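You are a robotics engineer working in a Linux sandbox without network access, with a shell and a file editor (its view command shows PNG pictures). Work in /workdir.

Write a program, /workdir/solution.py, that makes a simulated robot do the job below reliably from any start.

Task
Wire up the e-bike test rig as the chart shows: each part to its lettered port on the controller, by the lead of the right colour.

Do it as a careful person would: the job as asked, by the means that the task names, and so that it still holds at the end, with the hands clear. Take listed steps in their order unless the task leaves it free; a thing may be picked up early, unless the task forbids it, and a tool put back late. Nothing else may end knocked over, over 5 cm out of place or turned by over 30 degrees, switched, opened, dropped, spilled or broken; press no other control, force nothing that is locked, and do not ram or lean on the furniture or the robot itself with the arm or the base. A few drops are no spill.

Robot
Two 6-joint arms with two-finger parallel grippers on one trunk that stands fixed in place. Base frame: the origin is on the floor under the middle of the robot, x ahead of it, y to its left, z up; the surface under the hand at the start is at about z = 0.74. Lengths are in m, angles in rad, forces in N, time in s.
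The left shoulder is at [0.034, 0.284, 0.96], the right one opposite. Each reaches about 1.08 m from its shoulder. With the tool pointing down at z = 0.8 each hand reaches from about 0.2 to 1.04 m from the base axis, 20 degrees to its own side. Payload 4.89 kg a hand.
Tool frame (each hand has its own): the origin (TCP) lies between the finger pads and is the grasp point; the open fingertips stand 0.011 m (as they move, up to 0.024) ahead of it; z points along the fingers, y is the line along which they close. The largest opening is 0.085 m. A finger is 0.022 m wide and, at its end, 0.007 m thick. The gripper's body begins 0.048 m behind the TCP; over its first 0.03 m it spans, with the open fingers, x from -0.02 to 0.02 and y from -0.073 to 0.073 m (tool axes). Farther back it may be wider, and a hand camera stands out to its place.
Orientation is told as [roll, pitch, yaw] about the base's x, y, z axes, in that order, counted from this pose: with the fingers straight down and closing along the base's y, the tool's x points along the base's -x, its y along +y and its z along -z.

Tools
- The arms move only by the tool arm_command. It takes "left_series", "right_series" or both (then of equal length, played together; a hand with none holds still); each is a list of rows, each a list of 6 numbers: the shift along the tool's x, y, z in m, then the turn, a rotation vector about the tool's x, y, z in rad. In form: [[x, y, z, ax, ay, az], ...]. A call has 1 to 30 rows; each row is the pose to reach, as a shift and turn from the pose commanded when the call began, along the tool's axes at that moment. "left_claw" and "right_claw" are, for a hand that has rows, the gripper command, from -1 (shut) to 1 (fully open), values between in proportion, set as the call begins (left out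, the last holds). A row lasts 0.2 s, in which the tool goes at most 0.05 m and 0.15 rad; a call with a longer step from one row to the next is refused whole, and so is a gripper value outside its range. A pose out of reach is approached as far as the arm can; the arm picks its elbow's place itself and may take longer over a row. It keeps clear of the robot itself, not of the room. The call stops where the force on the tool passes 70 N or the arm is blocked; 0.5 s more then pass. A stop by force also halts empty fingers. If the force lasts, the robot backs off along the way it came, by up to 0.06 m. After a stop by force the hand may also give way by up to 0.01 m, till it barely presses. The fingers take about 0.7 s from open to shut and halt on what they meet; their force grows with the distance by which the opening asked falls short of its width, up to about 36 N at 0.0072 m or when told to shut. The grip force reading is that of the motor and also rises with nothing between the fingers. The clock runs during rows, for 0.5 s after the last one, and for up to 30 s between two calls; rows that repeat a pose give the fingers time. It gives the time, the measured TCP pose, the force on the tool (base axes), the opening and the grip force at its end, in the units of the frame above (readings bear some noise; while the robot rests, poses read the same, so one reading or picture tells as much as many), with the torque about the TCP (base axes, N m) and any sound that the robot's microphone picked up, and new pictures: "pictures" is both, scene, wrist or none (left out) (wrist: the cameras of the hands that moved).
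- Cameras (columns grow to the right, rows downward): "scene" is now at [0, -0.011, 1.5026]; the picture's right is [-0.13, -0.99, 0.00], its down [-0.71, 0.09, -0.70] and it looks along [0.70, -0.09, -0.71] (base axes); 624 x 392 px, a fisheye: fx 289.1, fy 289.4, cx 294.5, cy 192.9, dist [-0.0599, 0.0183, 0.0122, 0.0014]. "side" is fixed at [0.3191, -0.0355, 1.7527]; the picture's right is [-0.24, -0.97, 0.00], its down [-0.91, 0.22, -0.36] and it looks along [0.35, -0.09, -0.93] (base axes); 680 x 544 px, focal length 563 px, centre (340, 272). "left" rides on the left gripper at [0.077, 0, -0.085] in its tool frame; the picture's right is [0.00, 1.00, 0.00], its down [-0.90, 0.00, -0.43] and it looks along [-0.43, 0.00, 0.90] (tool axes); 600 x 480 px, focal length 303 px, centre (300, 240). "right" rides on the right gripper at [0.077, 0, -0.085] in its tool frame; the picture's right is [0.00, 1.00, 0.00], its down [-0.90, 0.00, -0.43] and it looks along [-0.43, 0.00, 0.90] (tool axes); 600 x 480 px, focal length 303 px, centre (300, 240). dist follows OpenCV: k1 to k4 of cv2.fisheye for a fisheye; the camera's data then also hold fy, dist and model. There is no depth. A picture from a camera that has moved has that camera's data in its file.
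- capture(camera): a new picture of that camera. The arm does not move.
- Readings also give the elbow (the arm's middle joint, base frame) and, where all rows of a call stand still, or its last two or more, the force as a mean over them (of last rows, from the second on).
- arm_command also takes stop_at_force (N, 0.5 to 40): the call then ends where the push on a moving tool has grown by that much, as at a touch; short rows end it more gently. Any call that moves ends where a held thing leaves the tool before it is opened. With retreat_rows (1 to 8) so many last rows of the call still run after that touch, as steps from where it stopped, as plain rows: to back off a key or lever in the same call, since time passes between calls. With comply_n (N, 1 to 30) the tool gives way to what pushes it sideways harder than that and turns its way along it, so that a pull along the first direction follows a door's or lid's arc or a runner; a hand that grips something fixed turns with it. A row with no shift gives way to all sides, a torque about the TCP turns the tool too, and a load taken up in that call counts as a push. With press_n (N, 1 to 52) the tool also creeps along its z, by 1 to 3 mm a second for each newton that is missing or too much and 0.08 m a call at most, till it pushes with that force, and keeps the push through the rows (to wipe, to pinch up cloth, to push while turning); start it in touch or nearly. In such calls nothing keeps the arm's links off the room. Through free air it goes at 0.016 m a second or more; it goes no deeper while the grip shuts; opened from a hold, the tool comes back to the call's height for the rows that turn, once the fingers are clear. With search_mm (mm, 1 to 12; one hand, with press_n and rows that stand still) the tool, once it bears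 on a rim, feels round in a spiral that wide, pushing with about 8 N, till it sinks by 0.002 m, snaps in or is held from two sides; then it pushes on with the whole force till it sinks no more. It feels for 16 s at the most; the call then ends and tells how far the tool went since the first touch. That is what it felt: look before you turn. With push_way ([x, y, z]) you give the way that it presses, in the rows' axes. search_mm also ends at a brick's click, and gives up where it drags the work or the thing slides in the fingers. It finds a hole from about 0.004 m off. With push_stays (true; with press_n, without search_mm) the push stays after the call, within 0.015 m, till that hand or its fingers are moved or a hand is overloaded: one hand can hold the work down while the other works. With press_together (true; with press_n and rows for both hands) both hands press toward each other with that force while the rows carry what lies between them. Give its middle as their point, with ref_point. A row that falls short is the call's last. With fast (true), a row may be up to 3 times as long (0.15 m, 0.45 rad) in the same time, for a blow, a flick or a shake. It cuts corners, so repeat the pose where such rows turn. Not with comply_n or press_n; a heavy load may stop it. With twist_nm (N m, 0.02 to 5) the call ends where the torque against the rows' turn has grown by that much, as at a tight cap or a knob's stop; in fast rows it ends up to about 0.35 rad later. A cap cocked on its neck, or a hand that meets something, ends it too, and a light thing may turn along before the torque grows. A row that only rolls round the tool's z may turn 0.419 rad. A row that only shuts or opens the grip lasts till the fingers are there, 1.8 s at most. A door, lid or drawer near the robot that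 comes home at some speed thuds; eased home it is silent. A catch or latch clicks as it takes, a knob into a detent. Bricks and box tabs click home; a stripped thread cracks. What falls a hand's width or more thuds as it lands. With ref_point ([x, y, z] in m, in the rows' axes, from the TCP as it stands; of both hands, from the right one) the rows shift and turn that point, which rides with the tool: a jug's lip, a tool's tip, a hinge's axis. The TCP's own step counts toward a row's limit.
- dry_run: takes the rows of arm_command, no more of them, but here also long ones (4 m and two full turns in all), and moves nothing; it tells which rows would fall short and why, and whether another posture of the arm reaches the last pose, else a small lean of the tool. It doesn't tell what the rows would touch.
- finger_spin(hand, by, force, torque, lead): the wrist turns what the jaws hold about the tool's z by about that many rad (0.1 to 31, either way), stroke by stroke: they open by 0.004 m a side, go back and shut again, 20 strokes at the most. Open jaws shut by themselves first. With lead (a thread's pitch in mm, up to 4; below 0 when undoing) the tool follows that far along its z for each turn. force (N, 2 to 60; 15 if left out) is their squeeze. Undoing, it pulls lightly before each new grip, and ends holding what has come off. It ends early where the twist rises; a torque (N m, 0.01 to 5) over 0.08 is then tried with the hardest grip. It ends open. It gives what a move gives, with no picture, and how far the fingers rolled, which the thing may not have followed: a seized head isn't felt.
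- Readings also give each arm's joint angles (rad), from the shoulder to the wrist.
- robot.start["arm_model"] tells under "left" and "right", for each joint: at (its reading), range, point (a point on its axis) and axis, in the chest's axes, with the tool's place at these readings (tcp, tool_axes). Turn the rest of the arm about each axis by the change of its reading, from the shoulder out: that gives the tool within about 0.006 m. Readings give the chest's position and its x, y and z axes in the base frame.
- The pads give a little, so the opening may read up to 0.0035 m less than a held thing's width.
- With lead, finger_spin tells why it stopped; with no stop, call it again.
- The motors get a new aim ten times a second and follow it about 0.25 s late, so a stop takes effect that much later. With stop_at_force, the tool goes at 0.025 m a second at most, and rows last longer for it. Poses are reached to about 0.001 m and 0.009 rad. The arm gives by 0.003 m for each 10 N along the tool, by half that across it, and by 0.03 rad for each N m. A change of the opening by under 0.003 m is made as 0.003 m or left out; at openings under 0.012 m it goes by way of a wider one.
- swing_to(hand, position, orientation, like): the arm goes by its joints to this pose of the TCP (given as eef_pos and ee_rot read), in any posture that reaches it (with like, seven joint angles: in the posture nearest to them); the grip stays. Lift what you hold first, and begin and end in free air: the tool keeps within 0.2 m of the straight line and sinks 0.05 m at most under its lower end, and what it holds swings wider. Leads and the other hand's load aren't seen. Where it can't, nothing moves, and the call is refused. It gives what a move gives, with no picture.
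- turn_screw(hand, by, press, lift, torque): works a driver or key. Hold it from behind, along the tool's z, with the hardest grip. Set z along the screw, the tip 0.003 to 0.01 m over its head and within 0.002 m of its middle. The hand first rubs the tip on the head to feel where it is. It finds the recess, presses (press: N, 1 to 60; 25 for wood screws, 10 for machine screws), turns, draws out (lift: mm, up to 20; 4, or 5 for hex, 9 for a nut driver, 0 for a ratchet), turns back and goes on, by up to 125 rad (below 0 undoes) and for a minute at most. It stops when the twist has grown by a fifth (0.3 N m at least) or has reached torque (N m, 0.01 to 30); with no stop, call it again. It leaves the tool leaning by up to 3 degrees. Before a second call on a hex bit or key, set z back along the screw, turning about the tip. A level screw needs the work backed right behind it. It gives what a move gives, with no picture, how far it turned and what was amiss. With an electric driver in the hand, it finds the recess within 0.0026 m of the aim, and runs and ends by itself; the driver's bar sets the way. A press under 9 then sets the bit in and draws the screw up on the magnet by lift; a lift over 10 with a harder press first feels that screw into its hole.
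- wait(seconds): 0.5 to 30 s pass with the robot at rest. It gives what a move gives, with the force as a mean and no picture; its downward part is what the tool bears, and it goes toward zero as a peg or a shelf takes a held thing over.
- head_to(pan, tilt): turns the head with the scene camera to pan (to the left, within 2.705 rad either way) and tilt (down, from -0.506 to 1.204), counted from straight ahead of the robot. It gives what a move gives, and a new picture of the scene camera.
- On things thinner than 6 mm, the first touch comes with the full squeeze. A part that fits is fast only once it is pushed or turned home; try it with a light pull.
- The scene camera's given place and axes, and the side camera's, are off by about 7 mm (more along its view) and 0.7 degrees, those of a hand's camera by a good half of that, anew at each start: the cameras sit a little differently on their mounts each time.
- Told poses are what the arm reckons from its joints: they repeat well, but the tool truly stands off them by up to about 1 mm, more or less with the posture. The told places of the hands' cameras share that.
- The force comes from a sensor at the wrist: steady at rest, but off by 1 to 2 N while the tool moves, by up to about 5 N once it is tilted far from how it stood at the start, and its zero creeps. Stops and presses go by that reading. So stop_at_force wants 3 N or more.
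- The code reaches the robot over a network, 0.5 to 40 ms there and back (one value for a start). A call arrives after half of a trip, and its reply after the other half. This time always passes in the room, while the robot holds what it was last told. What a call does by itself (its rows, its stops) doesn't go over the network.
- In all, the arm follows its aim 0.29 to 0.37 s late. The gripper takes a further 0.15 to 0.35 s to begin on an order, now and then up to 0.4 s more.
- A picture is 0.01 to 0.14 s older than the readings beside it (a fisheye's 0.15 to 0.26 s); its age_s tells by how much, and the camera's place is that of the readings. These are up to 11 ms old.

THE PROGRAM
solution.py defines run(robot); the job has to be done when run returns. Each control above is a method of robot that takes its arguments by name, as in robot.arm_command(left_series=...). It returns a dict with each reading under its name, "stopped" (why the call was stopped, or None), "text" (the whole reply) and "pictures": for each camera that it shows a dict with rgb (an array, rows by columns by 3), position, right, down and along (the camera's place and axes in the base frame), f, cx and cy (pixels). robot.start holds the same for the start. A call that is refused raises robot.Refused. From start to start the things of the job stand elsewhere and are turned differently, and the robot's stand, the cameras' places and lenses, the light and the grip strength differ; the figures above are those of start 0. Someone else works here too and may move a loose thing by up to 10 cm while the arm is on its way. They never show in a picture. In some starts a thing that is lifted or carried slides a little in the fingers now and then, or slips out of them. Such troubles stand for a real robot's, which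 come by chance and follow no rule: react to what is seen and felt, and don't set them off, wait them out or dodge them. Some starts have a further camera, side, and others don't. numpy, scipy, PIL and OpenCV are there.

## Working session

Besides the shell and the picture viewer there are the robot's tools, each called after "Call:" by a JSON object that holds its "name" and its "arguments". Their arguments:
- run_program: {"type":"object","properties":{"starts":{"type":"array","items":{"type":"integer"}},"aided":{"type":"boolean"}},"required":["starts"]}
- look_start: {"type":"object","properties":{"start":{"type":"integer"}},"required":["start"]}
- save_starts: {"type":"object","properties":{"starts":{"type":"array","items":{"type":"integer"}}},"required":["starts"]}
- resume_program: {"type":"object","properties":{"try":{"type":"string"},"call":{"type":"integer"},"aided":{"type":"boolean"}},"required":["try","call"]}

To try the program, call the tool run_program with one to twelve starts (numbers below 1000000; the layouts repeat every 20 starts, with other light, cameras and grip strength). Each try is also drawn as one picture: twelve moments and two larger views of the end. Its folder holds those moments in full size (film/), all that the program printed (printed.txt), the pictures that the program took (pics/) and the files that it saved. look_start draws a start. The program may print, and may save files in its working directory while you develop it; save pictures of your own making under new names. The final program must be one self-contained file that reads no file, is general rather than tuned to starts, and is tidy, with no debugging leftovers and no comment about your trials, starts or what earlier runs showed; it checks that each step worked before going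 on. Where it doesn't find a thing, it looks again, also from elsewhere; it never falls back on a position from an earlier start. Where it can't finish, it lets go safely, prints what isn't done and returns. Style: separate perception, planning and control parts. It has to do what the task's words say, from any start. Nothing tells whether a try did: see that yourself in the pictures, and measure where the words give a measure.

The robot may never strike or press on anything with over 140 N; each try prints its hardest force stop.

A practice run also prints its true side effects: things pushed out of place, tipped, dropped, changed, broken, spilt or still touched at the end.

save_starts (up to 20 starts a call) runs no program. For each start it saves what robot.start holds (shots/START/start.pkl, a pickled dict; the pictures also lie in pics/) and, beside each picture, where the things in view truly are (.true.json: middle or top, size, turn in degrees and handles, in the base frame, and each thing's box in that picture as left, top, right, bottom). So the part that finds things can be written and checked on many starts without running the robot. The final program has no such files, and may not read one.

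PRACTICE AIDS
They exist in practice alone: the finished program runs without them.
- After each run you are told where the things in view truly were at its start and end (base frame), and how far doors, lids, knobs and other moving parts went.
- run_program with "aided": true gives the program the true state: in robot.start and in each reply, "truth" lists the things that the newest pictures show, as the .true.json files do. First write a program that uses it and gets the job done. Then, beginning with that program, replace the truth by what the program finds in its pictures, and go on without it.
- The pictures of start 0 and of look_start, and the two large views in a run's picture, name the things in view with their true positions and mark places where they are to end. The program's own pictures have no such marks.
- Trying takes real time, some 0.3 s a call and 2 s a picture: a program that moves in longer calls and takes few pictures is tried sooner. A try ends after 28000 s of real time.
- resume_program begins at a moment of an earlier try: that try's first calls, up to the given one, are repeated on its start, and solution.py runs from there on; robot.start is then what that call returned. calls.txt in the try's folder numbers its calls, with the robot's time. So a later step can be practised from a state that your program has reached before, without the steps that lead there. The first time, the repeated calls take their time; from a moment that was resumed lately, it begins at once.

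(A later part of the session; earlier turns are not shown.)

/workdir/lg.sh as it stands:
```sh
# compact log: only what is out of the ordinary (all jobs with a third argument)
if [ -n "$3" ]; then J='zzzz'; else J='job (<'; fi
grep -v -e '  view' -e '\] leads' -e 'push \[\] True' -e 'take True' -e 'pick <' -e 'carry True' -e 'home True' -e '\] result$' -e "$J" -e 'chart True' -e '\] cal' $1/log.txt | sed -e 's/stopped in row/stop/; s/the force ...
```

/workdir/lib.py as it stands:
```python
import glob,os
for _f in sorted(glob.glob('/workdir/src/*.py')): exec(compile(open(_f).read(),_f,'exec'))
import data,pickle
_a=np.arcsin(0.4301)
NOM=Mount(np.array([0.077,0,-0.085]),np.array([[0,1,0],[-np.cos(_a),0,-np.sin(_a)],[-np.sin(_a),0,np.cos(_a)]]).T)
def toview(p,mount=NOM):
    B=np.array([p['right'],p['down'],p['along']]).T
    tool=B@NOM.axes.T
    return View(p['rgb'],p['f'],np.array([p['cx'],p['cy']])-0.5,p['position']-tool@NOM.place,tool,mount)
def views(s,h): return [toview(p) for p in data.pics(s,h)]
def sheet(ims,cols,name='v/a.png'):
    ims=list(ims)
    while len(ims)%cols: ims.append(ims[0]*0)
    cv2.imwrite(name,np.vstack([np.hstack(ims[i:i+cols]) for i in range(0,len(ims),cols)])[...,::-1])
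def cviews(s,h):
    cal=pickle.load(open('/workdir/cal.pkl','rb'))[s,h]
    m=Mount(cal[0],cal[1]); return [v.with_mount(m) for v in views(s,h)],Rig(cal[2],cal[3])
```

```bash
cd /workdir; cat src/50_control.py src/60_job.py; cat dbg.py
```

```text
# =============================================================================================
# Control: the hands
# =============================================================================================

MAX_ROWS = 30
WIDEST_GAP = 0.085
PLUG_WIDTHS, CORD_WIDTHS = (0.011, 0.0145), (0.001, 0.0065)


class Hand:
    """One arm's latest readings, its camera's mount, and where the rig is by its own reckoning."""

    def __init__(self, side, start):
        self.side = side
        self.read(start)
        picture = start["pictures"][side]
        axes = np.array([picture["right"], picture["down"], picture["along"]]).T
        self.told_mount = Mount(self.tool.T @ (picture["position"] - self.tcp), self.tool.T @ axes)
        self.mount = self.told_mount
        self.rig = None

    def read(self, reply):
        roll, pitch, yaw = reply[f"{self.side}_ee_rot"]
        joints = reply[f"{self.side}_joint angles"]
        wound = SIGNS[self.side] * (joints[-1] - joints[0])
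        self.tcp = np.array(reply[f"{self.side}_eef_pos"])
        self.tool = tool_axes(yaw, pitch, roll)
        self.pose = Pose(self.tcp, wound + wrap(yaw - wound), pitch)
        self.force = np.array(reply[f"{self.side}_contact_force"])
        self.gap = reply[f"{self.side}_finger_gap"]

    def view(self, reply):
        picture = reply["pictures"][self.side]
        axes = np.array([picture["right"], picture["down"], picture["along"]]).T
        centre = np.array([picture["cx"], picture["cy"]]) - 0.5
        return View(picture["rgb"], picture["f"], centre, self.tcp, axes @ self.told_mount.axes.T, self.mount)

    def is_at(self, pose, tolerance):
        return np.linalg.norm(self.tcp - pose.place) < tolerance and abs(self.pose.yaw - pose.yaw) < 0.05

    def holds_plug(self):
        return PLUG_WIDTHS[0] < self.gap < PLUG_WIDTHS[1]

    def steps_through(self, poses, stride, least=1):
        """At least so many poses, no more than a row apart, that lead from here through the given ones."""
        legs = list(itertools.pairwise([self.pose, *poses]))
        counts = [int(np.ceil(max(np.linalg.norm(end.place - start.place) / stride,
                                  np.hypot(end.yaw - start.yaw, end.pitch - start.pitch) / 0.13, 1)))
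                  for start, end in legs]
        counts[-1] += max(least - sum(counts), 0)
        return [start.toward(end, i / count) for (start, end), count in zip(legs, counts) for i in range(1, count + 1)]


class Arms:
    """Plays paths, given in the base frame, on one or both hands."""

    def __init__(self, robot):
        self.robot = robot
        self.hands = {side: Hand(side, robot.start) for side in SIGNS}
        self.reply = robot.start
        self.pops = self.snaps = 0

    def command(self, **arguments):
        self.reply = self.robot.arm_command(**arguments)
        for hand in self.hands.values():
            hand.read(self.reply)
        self.pops += self.heard("pop")
        self.snaps += self.heard("snap")
        return self.reply

    def heard(self, sound):
        """How often the last command heard a sound."""
        return sum(line.count(sound) for line in self.reply["text"].splitlines() if line.startswith("heard"))

    def follow(self, paths, stride=0.04, gap=None, settle=1, look=False, **options):
        """Leads each hand through its list of poses; False if the move was stopped."""
        count = max(len(hand.steps_through(poses, stride)) for hand, poses in paths.items())
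        steps = {hand: hand.steps_through(poses, stride, count) + poses[-1:] * settle for hand, poses in paths.items()}
        origins = {hand: (hand.tcp, hand.tool) for hand in paths}
        for first in range(0, count + settle, MAX_ROWS):
            arguments = dict(options)
            for hand, poses in steps.items():
                (place, axes), rows = origins[hand], poses[first:first + MAX_ROWS]
                arguments[f"{hand.side}_series"] = [
                    [*(axes.T @ (pose.place - place)).tolist(),
                     *Rotation.from_matrix(axes.T @ pose.axes).as_rotvec().tolist()] for pose in rows]
                if gap is not None:
                    arguments[f"{hand.side}_claw"] = 2 * gap / WIDEST_GAP - 1
                origins[hand] = rows[-1].place, rows[-1].axes
            if look and first + MAX_ROWS >= count + settle:
                arguments["pictures"] = "wrist"
            if self.command(**arguments)["stopped"]:
                return False
        return True

    def move(self, hand, *poses, **options):
        return self.follow({hand: list(poses)}, **options)

    def set_gap(self, hand, gap):
        self.command(**{f"{hand.side}_series": [[0.0] * 6], f"{hand.side}_claw": 2 * gap / WIDEST_GAP - 1})

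    def look(self, poses):
        """The views of hands, with open fingers, from their poses or from where they were stopped."""
        if not self.follow({hand: [pose] for hand, pose in poses.items()}, gap=WIDEST_GAP, settle=2, look=True):
            self.follow({hand: [hand.pose] for hand in poses}, look=True)
        return {hand: hand.view(self.reply) for hand in poses}

    def press(self, hand, way, force, rocks=(0.0,) * 10, **options):
        """Pushes along a way while the tool rocks about its y, then eases off; True if something snapped in."""
        snaps = self.snaps
        rows = [[0.0, 0.0, 0.0, 0.0, float(rock), 0.0] for rock in rocks]
        self.command(**{f"{hand.side}_series": rows}, press_n=force, push_way=(hand.tool.T @ way).tolist(), **options)
        self.move(hand, hand.pose.shifted(0.0003 * min(hand.force @ way, 0) * way), settle=0)
        return self.snaps > snaps


# =============================================================================================
# Control: the job
# =============================================================================================

CARRY_HEIGHT = 0.068
CLEAR_HEIGHT = 0.15
PUSH_FORCE = 20
SNAG_FORCE = 6.5
ROCKING = 0.03 * np.array([1, 2, 3, 4, 4, 3, 1, 0, -1, -2, -3, -4, -4, -3, -1, 0])
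MAX_ROUNDS = 60

# Where both cameras stop (out from the rig, to their own side) for a survey, and for a second look.
STATIONS = (((0.11, 0.19), (0.30, 0.19)), ((0.09, 0.13), (0.11, 0.34), (0.24, 0.34), (0.26, 0.13)))


class Unfinished(Exception):
    """The job can't go on."""


class Wiring:
    def __init__(self, robot):
        self.arms = Arms(robot)
        self.hands = list(self.arms.hands.values())
        self.rig = None
        self.chart = {}
        self.seated = set()
        self.sockets_in_doubt = False
        self.failed_spots = []
        self.moves = Counter()

    # --- Looking ---

    def look_with_both(self, pose_of):
        """Both cameras' views from the poses that a function gives for their hands."""
        return self.arms.look({hand: pose_of(hand) for hand in self.hands})

    def bring_alone(self, hand, pose):
        """Brings one hand to a pose while the other makes room."""
        self.arms.follow({each: [pose if each is hand else parking_pose(each.side, self.rig)] for each in self.hands},
                         gap=WIDEST_GAP, settle=0)

    def look_with_one(self, hand, pose):
        self.bring_alone(hand, pose)
        return self.arms.look({hand: pose})[hand]

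    def socket_viewpoint(self, hand, aside, distance, yaw, dip):
        target = self.rig.point(0, aside * SIGNS[hand.side], SOCKET_HEIGHT)
        return viewing_pose(hand.mount, target, distance, self.rig.yaw + yaw, dip)

    def view_sockets(self, *aim):
        return self.look_with_both(lambda hand: self.socket_viewpoint(hand, *aim))

    def survey(self):
        """The table in front of the rig and the leads on it; takes a second look if a plug is missing."""
        found = []
        for stations in STATIONS:
            scene = Scene([Sight(view, hand.rig) for station in stations for hand, view in
                           self.look_with_both(lambda hand: survey_pose(hand.side, self.rig, *station)).items()], self.rig)
            found.append((scene, find_leads(scene, self.chart, self.seated)))
            if not count_missing(found[-1][1], self.chart, self.seated):
                break
        return min(found, key=lambda pair: count_missing(pair[1], self.chart, self.seated))

    def look_closely(self, hand, grip, tilt=0.0):
        pose = grip.pose(hand.rig, tilt).shifted((CLEAR_HEIGHT - FINGER_LENGTH) * UP)
        return Scene([Sight(self.look_with_one(hand, pose), hand.rig)], hand.rig)

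    def look_at_sockets(self):
        """For each socket that shows its plug, how far that stands out."""
        sights = [Sight(view, hand.rig, SOCKET_HEIGHT + PLUG_RADIUS) for aside in (0.26, 0.15)
                  for hand, view in self.view_sockets(aside, 0.24, 0.0, 1.15).items()]
        prouds = {socket: plug_in_socket(sights, self.rig, socket, colour)
                  for colour, sockets in self.chart.items() for socket in sockets}
        return {socket: proud for socket, proud in prouds.items() if proud is not None}

    # --- Getting to know the room ---

    def locate_rig(self):
        for x, y, z, pitch in ((0.60, 0.17, 0.95, -0.6), (0.66, 0.17, 0.92, -0.5), (0.52, 0.25, 0.98, -0.6)):
            views = self.look_with_both(lambda hand: Pose(np.array([x, y * SIGNS[hand.side] - 0.03, z]), 0.0, pitch))
            self.rig = find_rig(list(views.values()))
            if self.rig:
                return
        raise Unfinished("the rig wasn't found")

    def feel_table(self, hand, scene):
        """The table's height as this hand feels it at a free spot; None if it didn't feel the table."""
        rig = self.rig

        def touching(spot):
            return Grip(spot, rig.yaw, 0.016, 0.0).pose(rig)

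        pose = touching(free_spot(scene, rig.point(0.15, 0.2 * SIGNS[hand.side], 0),
                                  lambda spot: pose_is_free(hand.side, rig, touching(spot))))
        self.bring_alone(hand, pose.shifted(0.12 * UP))
        touched = not self.descend(hand, pose, 0.016, 0.02)
        table_z = hand.tcp[2] - FINGER_LENGTH
        self.arms.move(hand, pose.shifted(CLEAR_HEIGHT * UP))
        return table_z if touched and abs(table_z - rig.table_z) < 0.01 else None

    def calibrate_hand(self, hand, views, table_z):
        """Fits a hand's camera to the sockets, with more views till enough agree; returns all of the views."""
        for aside in (0.0, 0.13, 0.26, -0.13):
            views = views + [self.look_with_one(hand, self.socket_viewpoint(hand, aside, 0.21, 0.0, 0.62))]
            mount, rig, sightings = calibrate(views, self.rig, table_z)
            if sightings >= 17:
                hand.mount, hand.rig = mount, rig
                return [view.with_mount(mount) for view in views]
        raise Unfinished(f"the {hand.side} camera doesn't make out the sockets")

    def learn_chart(self, label_views):
        rig = self.rig
        for hand, distance in zip(self.hands * 3, (0.38, 0.38, 0.34, 0.34, 0.44, 0.44)):
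            view = self.look_with_one(hand, viewing_pose(hand.mount, chart_point(rig, 0.0, 0.18), distance, rig.yaw, 0.5))
            self.chart = read_chart(view, label_views, rig) or {}
            if self.chart:
                return
            label_views = label_views + list(self.view_sockets(2 * distance - 0.56, 0.2, 0.0, 0.6).values())
        raise Unfinished("the chart couldn't be read")

    def prepare(self):
        self.locate_rig()
        pairs = [self.view_sockets(*aim) for aim in ((0.20, 0.25, 0.55, 0.72), (0.21, 0.22, 0.0, 0.62),
                                                     (0.20, 0.25, -0.55, 0.72))]
        pairs.append(self.look_with_both(lambda hand: survey_pose(hand.side, self.rig)))
        scene = Scene([Sight(view, self.rig) for view in pairs[-1].values()], self.rig)
        views = [view for hand in self.hands for view in
                 self.calibrate_hand(hand, [pair[hand] for pair in pairs], self.feel_table(hand, scene))]
        self.rig = Rig(np.mean([hand.rig.middle for hand in self.hands], axis=0),
                       np.mean([hand.rig.yaw for hand in self.hands]))
        self.learn_chart(views)

    # --- Taking and letting go ---

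    def descend(self, hand, pose, gap, beyond=0.0):
        """Comes down gently on a pose, or a little beyond it; False if something stopped the fingers."""
        over = pose.shifted(0.048 * UP)
        self.arms.move(hand, over, gap=gap, settle=2)
        return (hand.is_at(over, 0.005)
                and self.arms.move(hand, pose.shifted(0.008 * UP), stop_at_force=6, settle=0)
                and self.arms.move(hand, pose.shifted(-beyond * UP), stride=0.0018, stop_at_force=4.5))

    def take(self, hand, grip, tilt, widths):
        """Comes down on a grip and shuts the fingers; if they don't hold a thing of that width, they rise again."""
        pose, on_table = grip.pose(hand.rig, tilt), grip.tips == 0
        self.descend(hand, pose, grip.gap, 0.003 * on_table)
        short = hand.tcp[2] - pose.place[2]
        if hand.is_at(pose, 0.005) and short < (0.002 if on_table else max(HIGH_TIPS - grip.tips, 0) + 0.001):
            self.arms.set_gap(hand, 0.0)
            if widths[0] < hand.gap < widths[1]:
                return True
        self.failed_spots.append(grip.spot)
        self.let_go(hand)
        return False

    def let_go(self, hand):
        """Opens the fingers a little, rises clear, and opens them wide so that no cord stays on them."""
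        if hand.gap < 0.018:
            self.arms.set_gap(hand, 0.021)
        self.arms.move(hand, hand.pose.shifted(0.045 * UP), stride=0.015, settle=0)
        rise = max(hand.rig.table_z + CLEAR_HEIGHT - hand.tcp[2], 0)
        self.arms.move(hand, hand.pose.shifted(rise * UP - 0.015 * hand.rig.inward), stride=0.015, gap=WIDEST_GAP, settle=2)

    def lower(self, hand, height):
        """Brings the fingertips straight down to a height over the table, or till they touch something."""
        drop = hand.tcp[2] - FINGER_LENGTH - hand.rig.table_z - height
        if drop > 0:
            self.arms.move(hand, hand.pose.shifted(-drop * UP), stride=0.004, stop_at_force=5)

    # --- Moving a lead out of the way ---

    def move_lead(self, job):
        hand = self.arms.hands[job.side]
        spot = find_cord(self.look_closely(hand, job.grip), job.colour, job.grip.spot, job.grip.yaw)
        if spot is None:
            self.failed_spots.append(job.grip.spot)
        elif self.take(hand, replace(job.grip, spot=spot), 0.0, CORD_WIDTHS):
            self.moves[job.colour] += 1
            guard = {"stop_at_force": SNAG_FORCE} if job.may_snag else {}
            if (not self.arms.move(hand, *(grip.pose(hand.rig) for grip in job.path), stride=0.02, **guard)
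                    and hand.gap > CORD_WIDTHS[0]):
                self.lower(hand, 0.01)
            self.let_go(hand)

    # --- Seating a plug ---

    def pick_up(self, hand, job):
        """Looks at a plug from close by and takes it; returns it and how it is held, or None."""
        rig, scene = hand.rig, self.look_closely(hand, job.grip, job.tilt)
        plugs = [plug for colour, sockets in self.chart.items() if not self.seated.issuperset(sockets)
                 for plug in find_plugs(scene, colour, self.seated & set(sockets), 0.6)[:2]]
        plug = next((plug for plug in plugs if plug.colour == job.plug.colour and plug.axis @ job.plug.axis > 0.85
                     and np.linalg.norm(plug.middle - job.plug.middle) < 0.015), None)
        if plug:
            plug.yaw = job.plug.yaw + wrap(plug.yaw - job.plug.yaw)
            others = [other for other in plugs if other is not plug] + seated_plugs(rig, self.chart, self.seated)
            grip = plug_grip(scene, plug, others)
            _, tilt = seating_hand(rig, plug, grip, job.socket, [hand.side]) or (None, None)
            if grip.cost < HINDERED and tilt is not None:
                return (plug, Hold.of(plug, hand.pose)) if self.take(hand, grip, tilt, PLUG_WIDTHS) else None
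        self.failed_spots.append(job.grip.spot)
        return None

    def carry(self, hand, plug, hold, socket):
        """Brings the held plug in front of a socket; False if it snagged or slipped out."""
        rig, offset = hand.rig, SOCKET_OFFSETS[socket]
        out, left, _ = rig.local(plug.middle)
        return self.arms.move(hand, hold.pose(rig.point(max(out, 0.045), left, CARRY_HEIGHT), plug.yaw),
                              hold.pose(rig.point(0.05, offset, CARRY_HEIGHT), rig.yaw),
                              hold.pose(rig.point(0.04, offset, SOCKET_HEIGHT + 0.004), rig.yaw),
                              stride=0.01, stop_at_force=SNAG_FORCE) and hand.holds_plug()

    def push_home(self, hand, hold, socket):
        """Pushes the held plug into a socket, if need be feeling for it and rocking; True once it snaps in."""
        rig, arms = hand.rig, self.arms
        ready = hold.pose(rig.point(PIN_END + 0.004, SOCKET_OFFSETS[socket], SOCKET_HEIGHT), rig.yaw)
        pin = (hold.middle + ready.axes.T @ rig.inward * 0.019).tolist()
        for search in (0, 7):
            for _ in range(2):
                arms.move(hand, ready, stride=0.01)
            if not (hand.is_at(ready, 0.003) and hand.holds_plug()):
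                break
            if search:
                snapped = arms.press(hand, rig.inward, PUSH_FORCE, (0.0,) * 3, search_mm=search)
            elif snapped := arms.press(hand, rig.inward, PUSH_FORCE):
                return True
            entered = rig.local(hand.tcp + hand.tool @ hold.middle)[0] < PIN_END - 0.003
            if snapped or (entered and arms.press(hand, rig.inward, PUSH_FORCE + 2, ROCKING, ref_point=pin)):
                self.regrip_and_push(hand, socket)
                return True
        return False

    def regrip_and_push(self, hand, socket):
        """Takes a fresh grip on a plug that went in askew, and pushes it straight home."""
        grip, _, tilt = socket_grip(hand.rig, socket, [hand.side])
        self.arms.set_gap(hand, grip.gap)
        self.arms.move(hand, grip.pose(hand.rig, tilt), stride=0.005, stop_at_force=8)
        self.arms.set_gap(hand, 0.0)
        if hand.holds_plug():
            self.arms.press(hand, hand.rig.inward, PUSH_FORCE, (0.0,) * 6)

    def put_down(self, hand, hold, colour, scene):
        """Lays the held plug on a free spot of the table, back from the rig."""
        rig = hand.rig
        mates = [rig.socket(socket) for socket in self.chart[colour] if socket in self.seated]
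        back = hand.pose.shifted(-max(0.06 - rig.local(hand.tcp)[0], 0) * rig.inward)
        spot = free_spot(scene, rig.point(0.18, rig.local(hand.tcp)[1], 0), lambda spot: (
            pose_is_free(hand.side, rig, hold.pose(spot, back.yaw))
            and all(np.linalg.norm(spot - mate) < 0.75 * CORD_LENGTH for mate in mates)))
        over = hold.pose(spot + (CARRY_HEIGHT - PLUG_RADIUS) * UP, back.yaw)
        self.arms.move(hand, back, stride=0.01)
        self.arms.move(hand, back.shifted((over.place - back.place) * UP), over, stride=0.01, stop_at_force=SNAG_FORCE)
        self.lower(hand, HIGH_TIPS)

    def seat(self, job, scene):
        hand = self.arms.hands[job.side]
        taken = self.pick_up(hand, job)
        if taken is None:
            return
        plug, hold = taken
        if self.carry(hand, plug, hold, job.socket) and self.push_home(hand, hold, job.socket):
            self.seated.add(job.socket)
            self.failed_spots.clear()
        else:
            self.sockets_in_doubt = True
            if hand.holds_plug():
                self.put_down(hand, hold, plug.colour, scene)
        self.let_go(hand)

    # --- Checking ---

    def feel_socket(self, socket):
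        """Feels for a plug in a socket, and pushes it home if there is one; True if there is."""
        _, side, tilt = socket_grip(self.rig, socket)
        hand = self.arms.hands[side]
        grip, _, _ = socket_grip(hand.rig, socket)
        self.bring_alone(hand, grip.pose(hand.rig, tilt).shifted(0.1 * UP))
        if not self.take(hand, grip, tilt, PLUG_WIDTHS):
            return False
        self.arms.press(hand, hand.rig.inward, PUSH_FORCE, (0.0,) * 8)
        self.let_go(hand)
        return True

    def check_sockets(self):
        """Looks which plugs are in, and tries by hand those that aren't as expected or may have come loose."""
        prouds = self.look_at_sockets()
        usual = np.median(list(prouds.values())) if len(prouds) > 4 else 0.0
        loosened, self.arms.pops, self.sockets_in_doubt = self.arms.pops, 0, False
        for socket in sorted(self.seated | prouds.keys(), key=lambda socket: -prouds.get(socket, 1.0)):
            if socket not in prouds and loosened > 0:
                self.seated.discard(socket)
                loosened -= 1
            elif loosened > 0 or socket not in self.seated or prouds.get(socket, 1.0) > usual + 0.0012:
                snaps = self.arms.snaps
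                (self.seated.add if self.feel_socket(socket) else self.seated.discard)(socket)
                loosened -= self.arms.snaps - snaps

    def unwired(self):
        return [colour for colour, sockets in self.chart.items() if not self.seated.issuperset(sockets)]

    # --- The whole job ---

    def wire_up(self):
        idle_rounds = 0
        for _ in range(MAX_ROUNDS):
            if self.arms.pops or self.sockets_in_doubt or not self.unwired():
                self.check_sockets()
            if not self.unwired():
                if self.arms.pops:
                    continue
                return
            scene, leads = self.survey()
            job = Planner(scene, leads, self.chart, self.seated, self.failed_spots, self.moves).next_job()
            idle_rounds = 0 if job else idle_rounds + 1
            if isinstance(job, Seating):
                self.seat(job, scene)
            elif job:
                self.move_lead(job)
            elif idle_rounds < 3:
                self.sockets_in_doubt = True
                self.failed_spots.clear()
            else:
                raise Unfinished("no plug is found within reach")
        raise Unfinished("too many attempts")

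    def stand_clear(self):
        """Sets down what a hand still holds, and takes both hands away from the work."""
        for hand in self.hands:
            if hand.rig and hand.gap < 0.03:
                self.lower(hand, HIGH_TIPS)
                self.let_go(hand)
        if self.rig:
            self.arms.follow({hand: [survey_pose(hand.side, self.rig, 0.25, 0.25)] for hand in self.hands}, gap=WIDEST_GAP)


def run(robot):
    wiring = Wiring(robot)
    try:
        wiring.prepare()
        wiring.wire_up()
        print("All leads are wired as the chart shows.")
    except (Unfinished, robot.Refused) as trouble:
        print(f"Stopped: {trouble}. Not wired: {', '.join(wiring.unwired()) if wiring.chart else 'all leads'}.")
    wiring.stand_clear()


import pickle as _pk, time as _tm
_LOG=[]; _REC=[]; _T=[0.0,0]; _T0=_tm.time()
np.set_printoptions(precision=4,suppress=True,linewidth=200)
def _fmt(a):
    if isinstance(a,float): return f'{a:.4f}'
    if isinstance(a,Plug): return f'<{a.colour} {a.middle[0]:.4f} {a.middle[1]:.4f} {np.degrees(a.yaw):.0f}d s{a.score:.2f}>'
    if isinstance(a,Grip): return f'grip({a.spot[0]:.3f} {a.spot[1]:.3f} {np.degrees(a.yaw):.0f}d g{a.gap} t{a.tips} c{a.cost:.2f})'
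    if isinstance(a,Moving): return f'move {a.colour} {a.side} {_fmt(a.grip)} {len(a.path)} to {_fmt(a.path[-1])}'
    if hasattr(a,'__dataclass_fields__'): return '('+' '.join(_fmt(getattr(a,k)) for k in a.__dataclass_fields__)+')'
    if isinstance(a,(list,tuple)): return '['+' '.join(_fmt(x) for x in a)+']'
    return str(a)
def note(*a):
    with open('log.txt','a') as f: f.write(f'[{_T[1]} t{_T[0]:.0f} r{_tm.time()-_T0:.0f}] '+' '.join(_fmt(x) for x in a)+'\n')
class _Spy:
    def __init__(s,r): s._r=r; s.start=r.start; s.Refused=r.Refused
    def __getattr__(s,n):
        f=getattr(s._r,n)
        def g(**k):
            r=f(**k); _T[1]+=1; _T[0]=r.get('t',_T[0])
            ex=[l for l in r['text'].split('\n') if l.startswith('heard')]
            if ex and ex[0]!='heard: snap' and 'snap' not in ex[0] or r.get('stopped'): note('   !',ex,r.get('stopped'))
            return r
        return g
_view=Hand.view
def _v(self,reply):
    v=_view(self,reply); n=len(_REC)
    cv2.imwrite(f'v{n:03d}.png',v.rgb[...,::-1])
    _REC.append(dict(n=n,call=_T[1],side=self.side,focal=v.focal,centre=v.centre,tcp=v.tcp,tool=v.tool,mount=(v.mount.place,v.mount.axes),gap=self.gap,
        rig=self.rig and (self.rig.middle,self.rig.yaw),truth=[t for t in reply.get('truth',[]) if 'plug' in t['name']]))
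    _pk.dump(_REC,open('rec.pkl','wb')); note('   view',n,self.side)
    return v
Hand.view=_v
def _after(owner,name,say):
    f=owner[name] if isinstance(owner,dict) else getattr(owner,name)
    def g(*a,**k):
        r=f(*a,**k); say(r,*a,**k); return r
    if isinstance(owner,dict): owner[name]=g
    else: setattr(owner,name,g)
_G=globals()
_after(_G,'calibrate',lambda r,views,*a: note('cal',(r[0].place-views[0].mount.place)*1000,r[1],r[2],a[1]))
_MARG=[]
_after(_G,'best_pairing',lambda r,*a: _MARG.append(round(float(r[1]),2)))
_after(_G,'read_chart',lambda r,*a: note('chart',r and list(r.values())==[(0,4),(1,3),(2,6),(5,9),(8,10),(7,11)],str(_MARG[-3:])))
_after(_G,'find_leads',lambda r,scene,chart,seated: note('leads',sorted(seated),[(l.colour,l.plugs,l.under) for l in r.values()]) or (count_missing(r,chart,seated) and note('missing',count_missing(r,chart,seated))))
_after(Planner,'next_job',lambda r,s: note('job',r))
_after(Wiring,'take',lambda r,s,h,g,tilt,w: note('take',r,h.side,g,tilt,h.gap))
_after(Wiring,'pick_up',lambda r,s,h,j: note('pick',r and r[0]))
_after(Wiring,'carry',lambda r,s,h,*a: note('carry',bool(r),h.gap,h.force))
_after(Wiring,'push_home',lambda r,s,h,*a: note('home',r))
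_after(Wiring,'seat',lambda r,*a: note('result'))
_after(Wiring,'move_lead',lambda r,*a: note('result'))
_after(Wiring,'check_sockets',lambda r,s: note('result checked',sorted(s.seated)))
_after(Wiring,'feel_socket',lambda r,s,k: note('feel',k,r))
_after(Wiring,'look_at_sockets',lambda r,s: note('sockets',' '.join(f'{k}:{1000*r[k]:.1f}' for k in sorted(r))))
_after(Arms,'press',lambda r,s,h,*a,**k: note('push',list(k),bool(r),h.rig.local(h.tcp)))
_run=run
def run(robot): _run(_Spy(robot))
```

```bash
cd /workdir; for s in 46 53 54 55 56 57 59 60 61; do echo "== $s"; sh lg.sh runs/015_start$s 160; done
```

```text
== 46
[23] job move red left (0.598 0.076 82d c0.08) 10 to (0.354 0.090 90d)
[101] job move purple right (0.521 -0.169 -58d c0.00) 10 to (0.354 -0.030 -90d)
[130] job move white right (0.724 -0.311 -27d c0.18) 3 to (0.644 -0.311 -27d)
[260] sockets 0:-1.0 1:0.0 2:-1.0 3:0.0 4:-1.5 5:-1.5 6:-1.0 7:-1.0 8:-1.5 9:-1.0 10:0.5 11:-1.0
[267] push [] False [ 0.0204 -0.2549  0.0528]
[270] feel 10 True
[270] result checked [0 1 2 3 4 5 6 7 8 9 10 11]
== 53
[23] job move blue right (0.411 -0.079 77d c0.00) 10 to (0.305 -0.120 90d)
[68] job move red left (0.470 0.131 -78d c0.08) 10 to (0.305 0.160 -90d)
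[130] job move green left (0.643 0.238 52d c1.44) 3 to (0.558 0.091 23d)
[142] job move green left (0.583 0.106 53d c0.24) 3 to (0.479 0.046 30d)
[171] job move purple left (0.539 -0.019 85d c0.08) 10 to (0.305 -0.240 90d)
[286] sockets 0:-1.0 1:-1.0 2:-1.5 3:-1.0 4:-1.0 5:-1.0 6:-0.5 7:-1.0 8:-1.0 9:-1.0 10:-1.5 11:-1.5
[286] result checked [0 1 2 3 4 5 6 7 8 9 10 11]
== 54
[23] job move blue right (0.444 -0.202 85d c0.08) 10 to (0.284 -0.100 90d)
[135] job move yellow left (0.491 0.001 -70d c0.00) 10 to (0.304 0.060 -90d)
[165] job move red left (0.693 0.189 52d c0.24) 3 to (0.608 0.041 25d)
[177] job move red left (0.612 0.037 39d c0.08) 3 to (0.542 -0.003 17d)
[189] job move red right (0.552 -0.001 74d c0.08) 3 to (0.492 -0.105 36d)
[285] sockets 0:-1.5 1:-0.5 2:-0.5 3:-0.5 4:-1.0 5:-1.0 6:-1.0 7:-1.5 8:-1.5 9:-1.5 10:-1.5 11:-1.0
[285] result checked [0 1 2 3 4 5 6 7 8 9 10 11]
== 55
[23] job move red left (0.460 0.265 47d c0.08) 10 to (0.304 -0.141 90d)
[101] job move purple right (0.516 -0.017 77d c0.08) 10 to (0.304 -0.021 90d)
[131] job move red right (0.596 0.004 45d c0.08) 3 to (0.556 -0.066 24d)
[160] job move white right (0.426 -0.399 83d c0.32) 10 to (0.304 -0.161 90d)
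[258] pick None
[260] job move purple right (0.553 -0.102 -59d c0.08) 3 to (0.484 -0.062 -36d)
[289] sockets 0:-1.0 1:-0.5 2:-1.0 3:-1.0 4:-1.0 5:-1.0 6:-1.5 7:-1.0 8:-1.5 9:-1.5 10:-1.0 11:-1.0
[289] result checked [0 1 2 3 4 5 6 7 8 9 10 11]
== 56
[23] job move red left (0.496 -0.021 -76d c0.08) 10 to (0.334 0.009 -90d)
[36] job move yellow left (0.595 0.019 72d c0.08) 10 to (0.354 0.129 90d)
[116] job move purple right (0.572 -0.159 -88d c0.00) 10 to (0.354 -0.171 -90d)
[245] job move red left (0.562 0.016 -87d c0.08) 3 to (0.562 -0.064 -131d)
[257] job move red right (0.566 -0.067 -84d c0.08) 3 to (0.506 -0.171 -130d)
[286] sockets 0:-1.0 1:-1.5 2:-1.5 3:-0.5 4:-1.5 5:-1.5 6:-1.0 7:-1.0 8:0.0 9:-1.0 10:-1.5 11:-1.5
[293] push [] False [ 0.0198 -0.0952  0.0532]
[296] feel 8 True
[296] result checked [0 1 2 3 4 5 6 7 8 9 10 11]
== 57
[23] job move purple right (0.500 -0.069 90d c0.08) 10 to (0.304 -0.100 90d)
[119] pick None
[121] job move purple right (0.547 -0.134 -78d c0.08) 3 to (0.507 -0.065 -78d)
[150] job move yellow left (0.500 0.012 -86d c0.00) 10 to (0.304 0.040 -90d)
[261] sockets 0:-0.5 1:0.0 2:0.0 3:0.0 4:-1.0 5:-0.5 6:-2.0 7:-1.5 8:-1.5 9:-1.5 10:-0.5 11:-2.0
[261] result checked [0 1 2 3 4 5 6 7 8 9 10 11]
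== 59
[23] job move white right (0.431 -0.360 -67d c0.00) 10 to (0.284 -0.140 -90d)
[36] job move blue right (0.476 -0.254 -86d c0.08) 10 to (0.385 -0.340 -90d)
[83] job move purple right (0.514 -0.048 81d c0.08) 10 to (0.304 -0.200 90d)
[130] job move yellow left (0.470 0.089 66d c0.00) 10 to (0.304 0.080 90d)
[194] pick None
[196] job move blue right (0.544 -0.268 39d c0.08) 3 to (0.475 -0.308 36d)
[291] sockets 0:-0.5 1:-0.5 2:0.0 3:0.0 4:0.0 5:-0.5 6:-2.0 7:-2.0 8:-2.0 9:-2.0 10:-1.5 11:-2.0
[291] result checked [0 1 2 3 4 5 6 7 8 9 10 11]
== 60
[23] job move blue right (0.477 -0.246 83d c0.08) 10 to (0.354 -0.150 90d)
[68] job move yellow left (0.528 0.003 -86d c0.00) 10 to (0.334 -0.010 -90d)
[97] job move purple right (0.704 -0.129 20d c0.56) 3 to (0.624 -0.129 20d)
[104] take False right (0.704 -0.129 20d c0.56) 0.0000 0.0852
[106] job move purple right (0.683 -0.138 17d c1.04) 3 to (0.603 -0.138 17d)
[154] pick None
[156] job move blue right (0.576 -0.126 -89d c0.08) 3 to (0.576 -0.206 -134d)
[285] sockets 0:-1.0 1:-1.5 2:-1.0 3:-1.5 4:-1.5 5:-1.5 6:-1.5 7:-0.5 8:-1.0 9:-1.0 10:-1.0 11:-1.0
[285] result checked [0 1 2 3 4 5 6 7 8 9 10 11]
== 61
[23] job move yellow left (0.557 0.042 83d c0.00) 10 to (0.305 0.080 90d)
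[36] job move green left (0.456 0.184 -70d c0.00) 10 to (0.284 -0.040 -90d)
[149] job move purple right (0.539 -0.135 -81d c0.08) 10 to (0.304 -0.140 -90d)
[262] sockets 0:-1.0 1:-1.5 2:-0.5 3:-0.5 4:-1.0 5:-1.0 6:-1.0 7:-1.0 8:-1.5 9:-1.0 10:-1.5 11:-1.5
[262] result checked [0 1 2 3 4 5 6 7 8 9 10 11]
```

```bash
cd /workdir; grep -v "   view" runs/015_start58/log.txt | awk -F'[][ ]' '$2>=225' | cut -c1-260
```

```text
[230 t568 r823] take True left grip(0.489 0.039 0d g0.026 t0.0018 c2.08) 0.0000 0.0127
[230 t568 r823] pick <red 0.4939 0.0392 0d s1.00>
[232 t584 r857] carry True 0.0127 [-0.4  0.5 -0.3]
[236 t590 r868] push [] True [ 0.0167 -0.0192  0.0533]
[236 t590 r868] home True
[239 t594 r872] result
[241 t599 r879] leads [0 1 3 4 5 6 7 8 9 10 11] [[red [<red 0.5181 0.0817 86d s0.94>] {}]]
[241 t599 r879] job (<red 0.5181 0.0817 86d s0.94> grip(0.518 0.077 86d g0.026 t0.0018 c1.23) left 0.0000 2 1.2341)
[243 t604 r885] pick None
[243 t604 r885] result
[245 t611 r893] leads [0 1 3 4 5 6 7 8 9 10 11] [[red [<red 0.5182 0.0815 86d s0.94>] {}]]
[245 t611 r893] job move red left grip(0.515 0.034 89d g0.018 t0.0 c0.08) 3 to grip(0.475 -0.035 45d g0.018 t0.003 c0.08)
[250 t623 r903]    ! [] stopped in row 7 (left hand): the force on the tool changed by as much as was asked; the commanded pose now lies on the row's line, as far along as the tool got
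[251 t624 r905] take True left grip(0.515 0.034 89d g0.018 t0.0 c0.08) 0.0000 0.0024
[255 t636 r928] result
[257 t641 r935] leads [0 1 3 4 5 6 7 8 9 10 11] [[red [<red 0.4836 0.0085 84d s0.89>] {}]]
[257 t641 r935] job move red left grip(0.481 -0.039 88d g0.018 t0.0 c0.08) 3 to grip(0.481 -0.119 46d g0.018 t0.003 c0.08)
[262 t654 r944]    ! [] stopped in row 8 (left hand): the force on the tool changed by as much as was asked; the commanded pose now lies on the row's line, as far along as the tool got
[263 t655 r946] take True left grip(0.480 -0.039 88d g0.018 t0.0 c0.08) 0.0000 0.0024
[267 t667 r970] result
[269 t672 r976] leads [0 1 3 4 5 6 7 8 9 10 11] [[red [<red 0.4887 -0.0734 77d s0.92>] {}]]
[269 t672 r976] job move red right grip(0.481 -0.120 85d g0.018 t0.0 c0.08) 3 to grip(0.481 -0.240 47d g0.018 t0.003 c0.08)
[274 t684 r984]    ! [] stopped in row 8 (right hand): the force on the tool changed by as much as was asked; the commanded pose now lies on the row's line, as far along as the tool got
[275 t686 r986] take True right grip(0.481 -0.120 85d g0.018 t0.0 c0.08) 0.0000 0.0024
[279 t699 r1013] result
[281 t704 r1020] leads [0 1 3 4 5 6 7 8 9 10 11] [[red [<red 0.4663 -0.2042 98d s0.90>] {}]]
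[281 t704 r1020] job (<red 0.4663 -0.2042 98d s0.90> grip(0.467 -0.209 98d g0.026 t0.0018 c1.65) left 0.0000 2 1.6452)
[283 t710 r1025] pick None
[283 t710 r1025] result
[285 t717 r1033] leads [0 1 3 4 5 6 7 8 9 10 11] [[red [<red 0.4663 -0.2044 97d s0.92>] {}]]
[285 t717 r1034] job move red right grip(0.474 -0.251 -76d g0.018 t0.0 c0.08) 3 to grip(0.534 -0.355 -76d g0.018 t0.003 c0.08)
[290 t729 r1042]    ! [] stopped in row 7 (right hand): the force on the tool changed by as much as was asked; the commanded pose now lies on the row's line, as far along as the tool got
[291 t730 r1044] take True right grip(0.473 -0.251 -76d g0.018 t0.0 c0.08) 0.0000 0.0024
[295 t744 r1069] result
[297 t750 r1076] leads [0 1 3 4 5 6 7 8 9 10 11] [[red [<red 0.5112 -0.3109 113d s0.90>] {'purple': 31}]]
[297 t750 r1076] job move red right grip(0.651 -0.304 64d g0.018 t0.0 c0.32) 3 to grip(0.651 -0.134 7d g0.018 t0.003 c0.32)
[302 t762 r1088]    ! [] stopped in row 8 (right hand): the force on the tool changed by as much as was asked; the commanded pose now lies on the row's line, as far along as the tool got
[303 t763 r1091] take True right grip(0.651 -0.304 64d g0.018 t0.0 c0.32) 0.0000 0.0028
[304 t769 r1108]    ! [] stopped in row 8 (right hand): the force on the tool changed by as much as was asked; the commanded pose now lies on the row's line, as far along as the tool got
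[308 t775 r1121]    ! [heard: pop] None
[308 t775 r1121] result
[310 t780 r1126] sockets 0:-1.0 1:-1.0 3:-1.5 4:-1.0 5:-1.0 6:-1.0 8:-0.5 9:-1.5 10:-1.5 11:1.5
[315 t790 r1132] take True right grip(0.754 -0.455 0d g0.021 t0.029 c0.00) 0.0000 0.0127
[317 t794 r1135] push [] False [ 0.0173 -0.335   0.0536]
[320 t798 r1138] feel 11 True
[320 t798 r1138] result checked [0 1 3 4 5 6 8 9 10 11]
[322 t804 r1143] leads [0 1 3 4 5 6 8 9 10 11] [[red [<red 0.4672 -0.2630 162d s0.93>] {'purple': 26}] [purple [<purple 0.6790 -0.1448 59d s0.83>] {}]]
[322 t804 r1144] job move red right grip(0.549 -0.273 30d g0.018 t0.0 c1.36) 3 to grip(0.634 -0.126 30d g0.018 t0.003 c1.36)
[327 t816 r1151]    ! [] stopped in row 8 (right hand): the force on the tool changed by as much as was asked; the commanded pose now lies on the row's line, as far along as the tool got
[328 t817 r1153] take True right grip(0.549 -0.273 30d g0.018 t0.0 c1.36) 0.0000 0.0024
[332 t830 r1181] result
[334 t835 r1187] leads [0 1 3 4 5 6 8 9 10 11] [[red [<red 0.6200 -0.0530 67d s0.95>] {'purple': 41, 'white': 46}] [purple [<purple 0.6678 -0.1617 55d s0.89>] {}]]
[334 t835 r1187] job move red right grip(0.601 -0.113 -79d g0.018 t0.0 c3.04) 3 to grip(0.516 -0.260 -79d g0.018 t0.003 c3.04)
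[339 t849 r1197]    ! [] stopped in row 8 (right hand): the force on the tool changed by as much as was asked; the commanded pose now lies on the row's line, as far along as the tool got
[340 t851 r1199] take True right grip(0.601 -0.113 -79d g0.018 t0.0 c3.04) 0.0000 0.0024
[344 t864 r1221] result
[346 t869 r1228] leads [0 1 3 4 5 6 8 9 10 11] [[red [<red 0.4743 -0.1916 126d s0.93>] {'purple': 30, 'white': 34}] [purple [<purple 0.6654 -0.1668 56d s0.91>] {}]]
[346 t869 r1228] job move red right grip(0.565 -0.231 -36d g0.018 t0.0 c1.04) 3 to grip(0.605 -0.301 -36d g0.018 t0.003 c1.04)
[351 t882 r1238]    ! [] stopped in row 8 (right hand): the force on the tool changed by as much as was asked; the commanded pose now lies on the row's line, as far along as the tool got
[352 t883 r1240] take True right grip(0.564 -0.233 -36d g0.018 t0.0 c1.04) 0.0000 0.0020
[356 t893 r1268] result
[358 t898 r1274] leads [0 1 3 4 5 6 8 9 10 11] [[red [<red 0.5048 -0.2428 145d s0.87>] {'purple': 25, 'white': 27}] [purple [<purple 0.6433 -0.2332 37d s0.94>] {}]]
[358 t898 r1274] job (<red 0.5048 -0.2428 145d s0.87> grip(0.509 -0.246 145d g0.026 t0.0018 c3.91) right 0.0000 2 3.9094)
[364 t913 r1284] take True right grip(0.508 -0.245 145d g0.026 t0.0018 c3.40) 0.0000 0.0127
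[364 t913 r1284] pick <red 0.5034 -0.2418 145d s0.92>
[366 t933 r1334] carry True 0.0127 [-0.3  0.3  0.2]
[370 t938 r1350] push [] True [0.016  0.1748 0.0535]
[370 t938 r1350] home True
[373 t943 r1353] result
[375 t948 r1360] leads [0 1 2 3 4 5 6 8 9 10 11] [[purple [<purple 0.6347 -0.1125 70d s0.92>] {}]]
[375 t948 r1360] job move purple right grip(0.621 -0.150 74d g0.018 t0.0 c1.73) 3 to grip(0.536 -0.297 74d g0.018 t0.003 c1.73)
[380 t960 r1370]    ! [] stopped in row 7 (right hand): the force on the tool changed by as much as was asked; the commanded pose now lies on the row's line, as far along as the tool got
[381 t961 r1373] take True right grip(0.621 -0.150 74d g0.018 t0.0 c1.73) 0.0000 0.0024
[385 t977 r1397] result
[387 t982 r1404] leads [0 1 2 3 4 5 6 8 9 10 11] [[purple [<purple 0.5468 -0.2574 73d s0.94>] {}]]
[387 t982 r1404] job (<purple 0.5468 -0.2574 73d s0.94> grip(0.545 -0.262 73d g0.026 t0.0018 c2.58) right 0.0000 7 2.5795)
[393 t995 r1412] take True right grip(0.546 -0.261 72d g0.026 t0.0018 c1.63) 0.0000 0.0127
[393 t995 r1412] pick <purple 0.5474 -0.2561 72d s0.95>
[395 t1008 r1435] carry True 0.0127 [0.  0.7 0.5]
[399 t1013 r1445] push [] True [ 0.016  -0.0572  0.0534]
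[399 t1013 r1445] home True
[402 t1018 r1447] result
[404 t1023 r1453] sockets 0:-1.0 1:-1.5 2:-1.0 3:-1.5 4:-1.0 5:-1.0 6:-1.0 7:-1.0 8:-0.5 9:-1.0 10:-2.0 11:-1.5
[404 t1023 r1453] result checked [0 1 2 3 4 5 6 7 8 9 10 11]
```

```bash
cd /workdir; cat surv.py; cat t_cost.py; cat t_plan.py; cat mkres.py; ls
```

```text
# surv.py rundir [first last] : rectified surveys of a run
from lib import *
import sys,re
def load(d):
    R=pickle.load(open(d+'/rec.pkl','rb'))
    for r in R:
        r['path']=f"{d}/v{r['n']:03d}.png"
    return R
def rv(r): return View(cv2.imread(r['path'])[...,::-1].copy(),r['focal'],r['centre'],r['tcp'],r['tool'],Mount(*r['mount']))
def rounds(d):
    """[(call, seated, [records])] for each 'leads' line of the log"""
    R=load(d); out=[]; cur=[]
    for l in open(d+'/log.txt'):
        m=re.match(r'\[(\d+) .*\]\s+view (\d+)',l)
        if m: cur.append(R[int(m[2])]); continue
        m=re.match(r'\[(\d+) [^\]]*\] leads \[([\d ]*)\]',l)
        if m: out.append((int(m[1]),{int(x) for x in m[2].split()},cur)); 
        if re.match(r'\[[^\]]*\] (result|chart|leads)',l): cur=[]
    return out
def scene_of(recs):
    rigs={r['side']:Rig(*r['rig']) for r in recs}
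    rig=Rig(np.mean([g.middle for g in rigs.values()],0),np.mean([g.yaw for g in rigs.values()]))
    return Scene([Sight(rv(r),rigs[r['side']]) for r in recs],rig)
def picture(sc,far=0.53,scale=0.62):
    P=sc.places; out=np.zeros(P.shape[:2]+(3,),np.float32)
    for i,s in enumerate(sc.sights):
        at=s.view.project(P).astype(np.float32); m=sc.source==i
        out[m]=cv2.remap(s.view.rgb,at,None,cv2.INTER_LINEAR)[m]
    return out.astype(np.uint8)
def topix(sc,p):
    l=sc.rig.local(p); return np.stack([(l[...,1]-sc.LEFTS[0])/sc.STEP,(l[...,0]-sc.OUTS[0])/sc.STEP],-1)
def finish(im,txt,scale=0.6):
    im=cv2.resize(im[:,::-1][:,60:-100],None,fx=scale,fy=scale,interpolation=cv2.INTER_AREA).copy()
    cv2.putText(im,txt,(5,im.shape[0]-8),0,0.55,(255,255,0),2); return im
if __name__=='__main__':
    S=rounds(sys.argv[1])
    if len(sys.argv)>2: S=S[int(sys.argv[2]):int(sys.argv[3])]
    sheet([finish(picture(scene_of(recs)),f'c{c}') for c,se,recs in S],3)
from t_plan import *
import glob
# for every begun lead seen in a survey: grip cost now, and whether the run seated it right away
for d in sys.argv[1:]:
    o=[]
    for c,se,recs in rounds(d):
        begun=[k for k,v in CH.items() if len(se&set(v))==1]
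        if not begun: continue
        sc=scene_of(recs[-4:]); 
        for col in begun:
            pl=find_plugs(sc,col,se&set(CH[col]))
            if pl:
                g=plug_grip(sc,pl[0],seated_plugs(sc.rig,CH,se)); o.append(f'c{c}{col[0]}:{g.cost:.1f}')
    print(d[-2:],*o)
from surv import *
import time
CH={'green': (0, 4), 'yellow': (1, 3), 'red': (2, 6), 'blue': (5, 9), 'white': (8, 10), 'purple': (7, 11)}
exec(open('dbg.py').read().split('def note')[0])
def plan(d,k,moves=None):
    c,se,recs=rounds(d)[k]; sc=scene_of(recs); t=time.time(); leads=find_leads(sc,CH,se); t1=time.time()
    P=Planner(sc,leads,CH,se,[],moves or Counter()); job=P.next_job()
    print(c,_fmt(job),f'{t1-t:.1f} {time.time()-t1:.1f}s'); return sc,leads,P,job
if __name__=='__main__':
    for k in sys.argv[2:]: plan(sys.argv[1],int(k))
# mkres.py rundir call body.py : solution.py that resumes with the run's calibration; body defines go(w, robot)
import sys,pickle,glob,re,numpy as np
d,call,body=sys.argv[1],int(sys.argv[2]),sys.argv[3]
R=pickle.load(open(d+'/rec.pkl','rb'))
cal={}
for r in R:
    if r['rig']: cal[r['side']]=(r['mount'][0].tolist(),r['mount'][1].tolist(),r['rig'][0].tolist(),float(r['rig'][1]))
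seated=[]
for l in open(d+'/log.txt'):
    m=re.match(r'\[(\d+) [^\]]*\] leads \[([\d ]*)\]',l)
    if m:
        seated=[int(x) for x in m[2].split()] if (int(m[1])<=call+2) else seated
src=''.join(open(f).read() for f in sorted(glob.glob('src/*.py')))+open('dbg.py').read()
src+=f'''
_CAL={cal!r}
{open(body).read()}
def run(robot):
    robot=_Spy(robot)
    robot.start=robot.arm_command(left_series=[[0.0]*6],right_series=[[0.0]*6],pictures='wrist')
    w=Wiring(robot)
    for h in w.hands:
        c=_CAL[h.side]; h.mount=Mount(np.array(c[0]),np.array(c[1])); h.rig=Rig(np.array(c[2]),c[3])
    w.rig=Rig(np.mean([h.rig.middle for h in w.hands],axis=0),np.mean([h.rig.yaw for h in w.hands]))
    w.chart={{'green': (0, 4), 'yellow': (1, 3), 'red': (2, 6), 'blue': (5, 9), 'white': (8, 10), 'purple': (7, 11)}}
    w.seated=set({seated!r})
    go(w,robot)
'''
open('solution.py','w').write(src); print('seated',seated)
base.py
build.sh
cal.pkl
data.py
dbg.py
e1.py
e2.py
ed.py
exp1.py
lg.sh
lib.py
mkres.py
mont.py
old1.py
pics
runs
shots
solution.py
src
src_v2
start0
surv.py
t_chart.py
t_chart0.py
t_chart1.py
t_chart2.py
t_cost.py
t_ext.py
t_hand.py
t_plan.py
t_plug.py
t_rig.py
t_sheet.py
t_tab.py
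t_trace.py
tri.py
up.py
v
```

```bash
cd /workdir; python surv.py runs/015_start58 14 26; ls runs/015_start58 | head; grep -n "view" runs/015_start58/log.txt | awk -F'[][ ]' '$2>=241 && $2<=300' | head -40
```

```text
calls.txt
film
film.png
log.txt
pics
printed.txt
rec.pkl
solution.py
v000.png
v001.png
194:[241 t599 r878]    view 85 left
195:[241 t599 r878]    view 86 right
198:[243 t604 r884]    view 87 left
201:[244 t608 r888]    view 88 left
202:[244 t608 r888]    view 89 right
203:[245 t611 r891]    view 90 left
204:[245 t611 r891]    view 91 right
207:[247 t617 r898]    view 92 left
211:[256 t639 r930]    view 93 left
212:[256 t639 r930]    view 94 right
213:[257 t641 r933]    view 95 left
214:[257 t641 r933]    view 96 right
217:[259 t647 r939]    view 97 left
221:[268 t670 r972]    view 98 left
222:[268 t670 r972]    view 99 right
223:[269 t672 r975]    view 100 left
224:[269 t672 r975]    view 101 right
227:[271 t678 r980]    view 102 right
231:[280 t702 r1016]    view 103 left
232:[280 t702 r1016]    view 104 right
233:[281 t704 r1019]    view 105 left
234:[281 t704 r1019]    view 106 right
237:[283 t710 r1024]    view 107 left
240:[284 t715 r1029]    view 108 left
241:[284 t715 r1029]    view 109 right
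242:[285 t717 r1032]    view 110 left
243:[285 t717 r1032]    view 111 right
246:[287 t723 r1038]    view 112 right
250:[296 t747 r1072]    view 113 left
251:[296 t747 r1072]    view 114 right
252:[297 t750 r1075]    view 115 left
253:[297 t750 r1075]    view 116 right
256:[299 t756 r1081]    view 117 right
```

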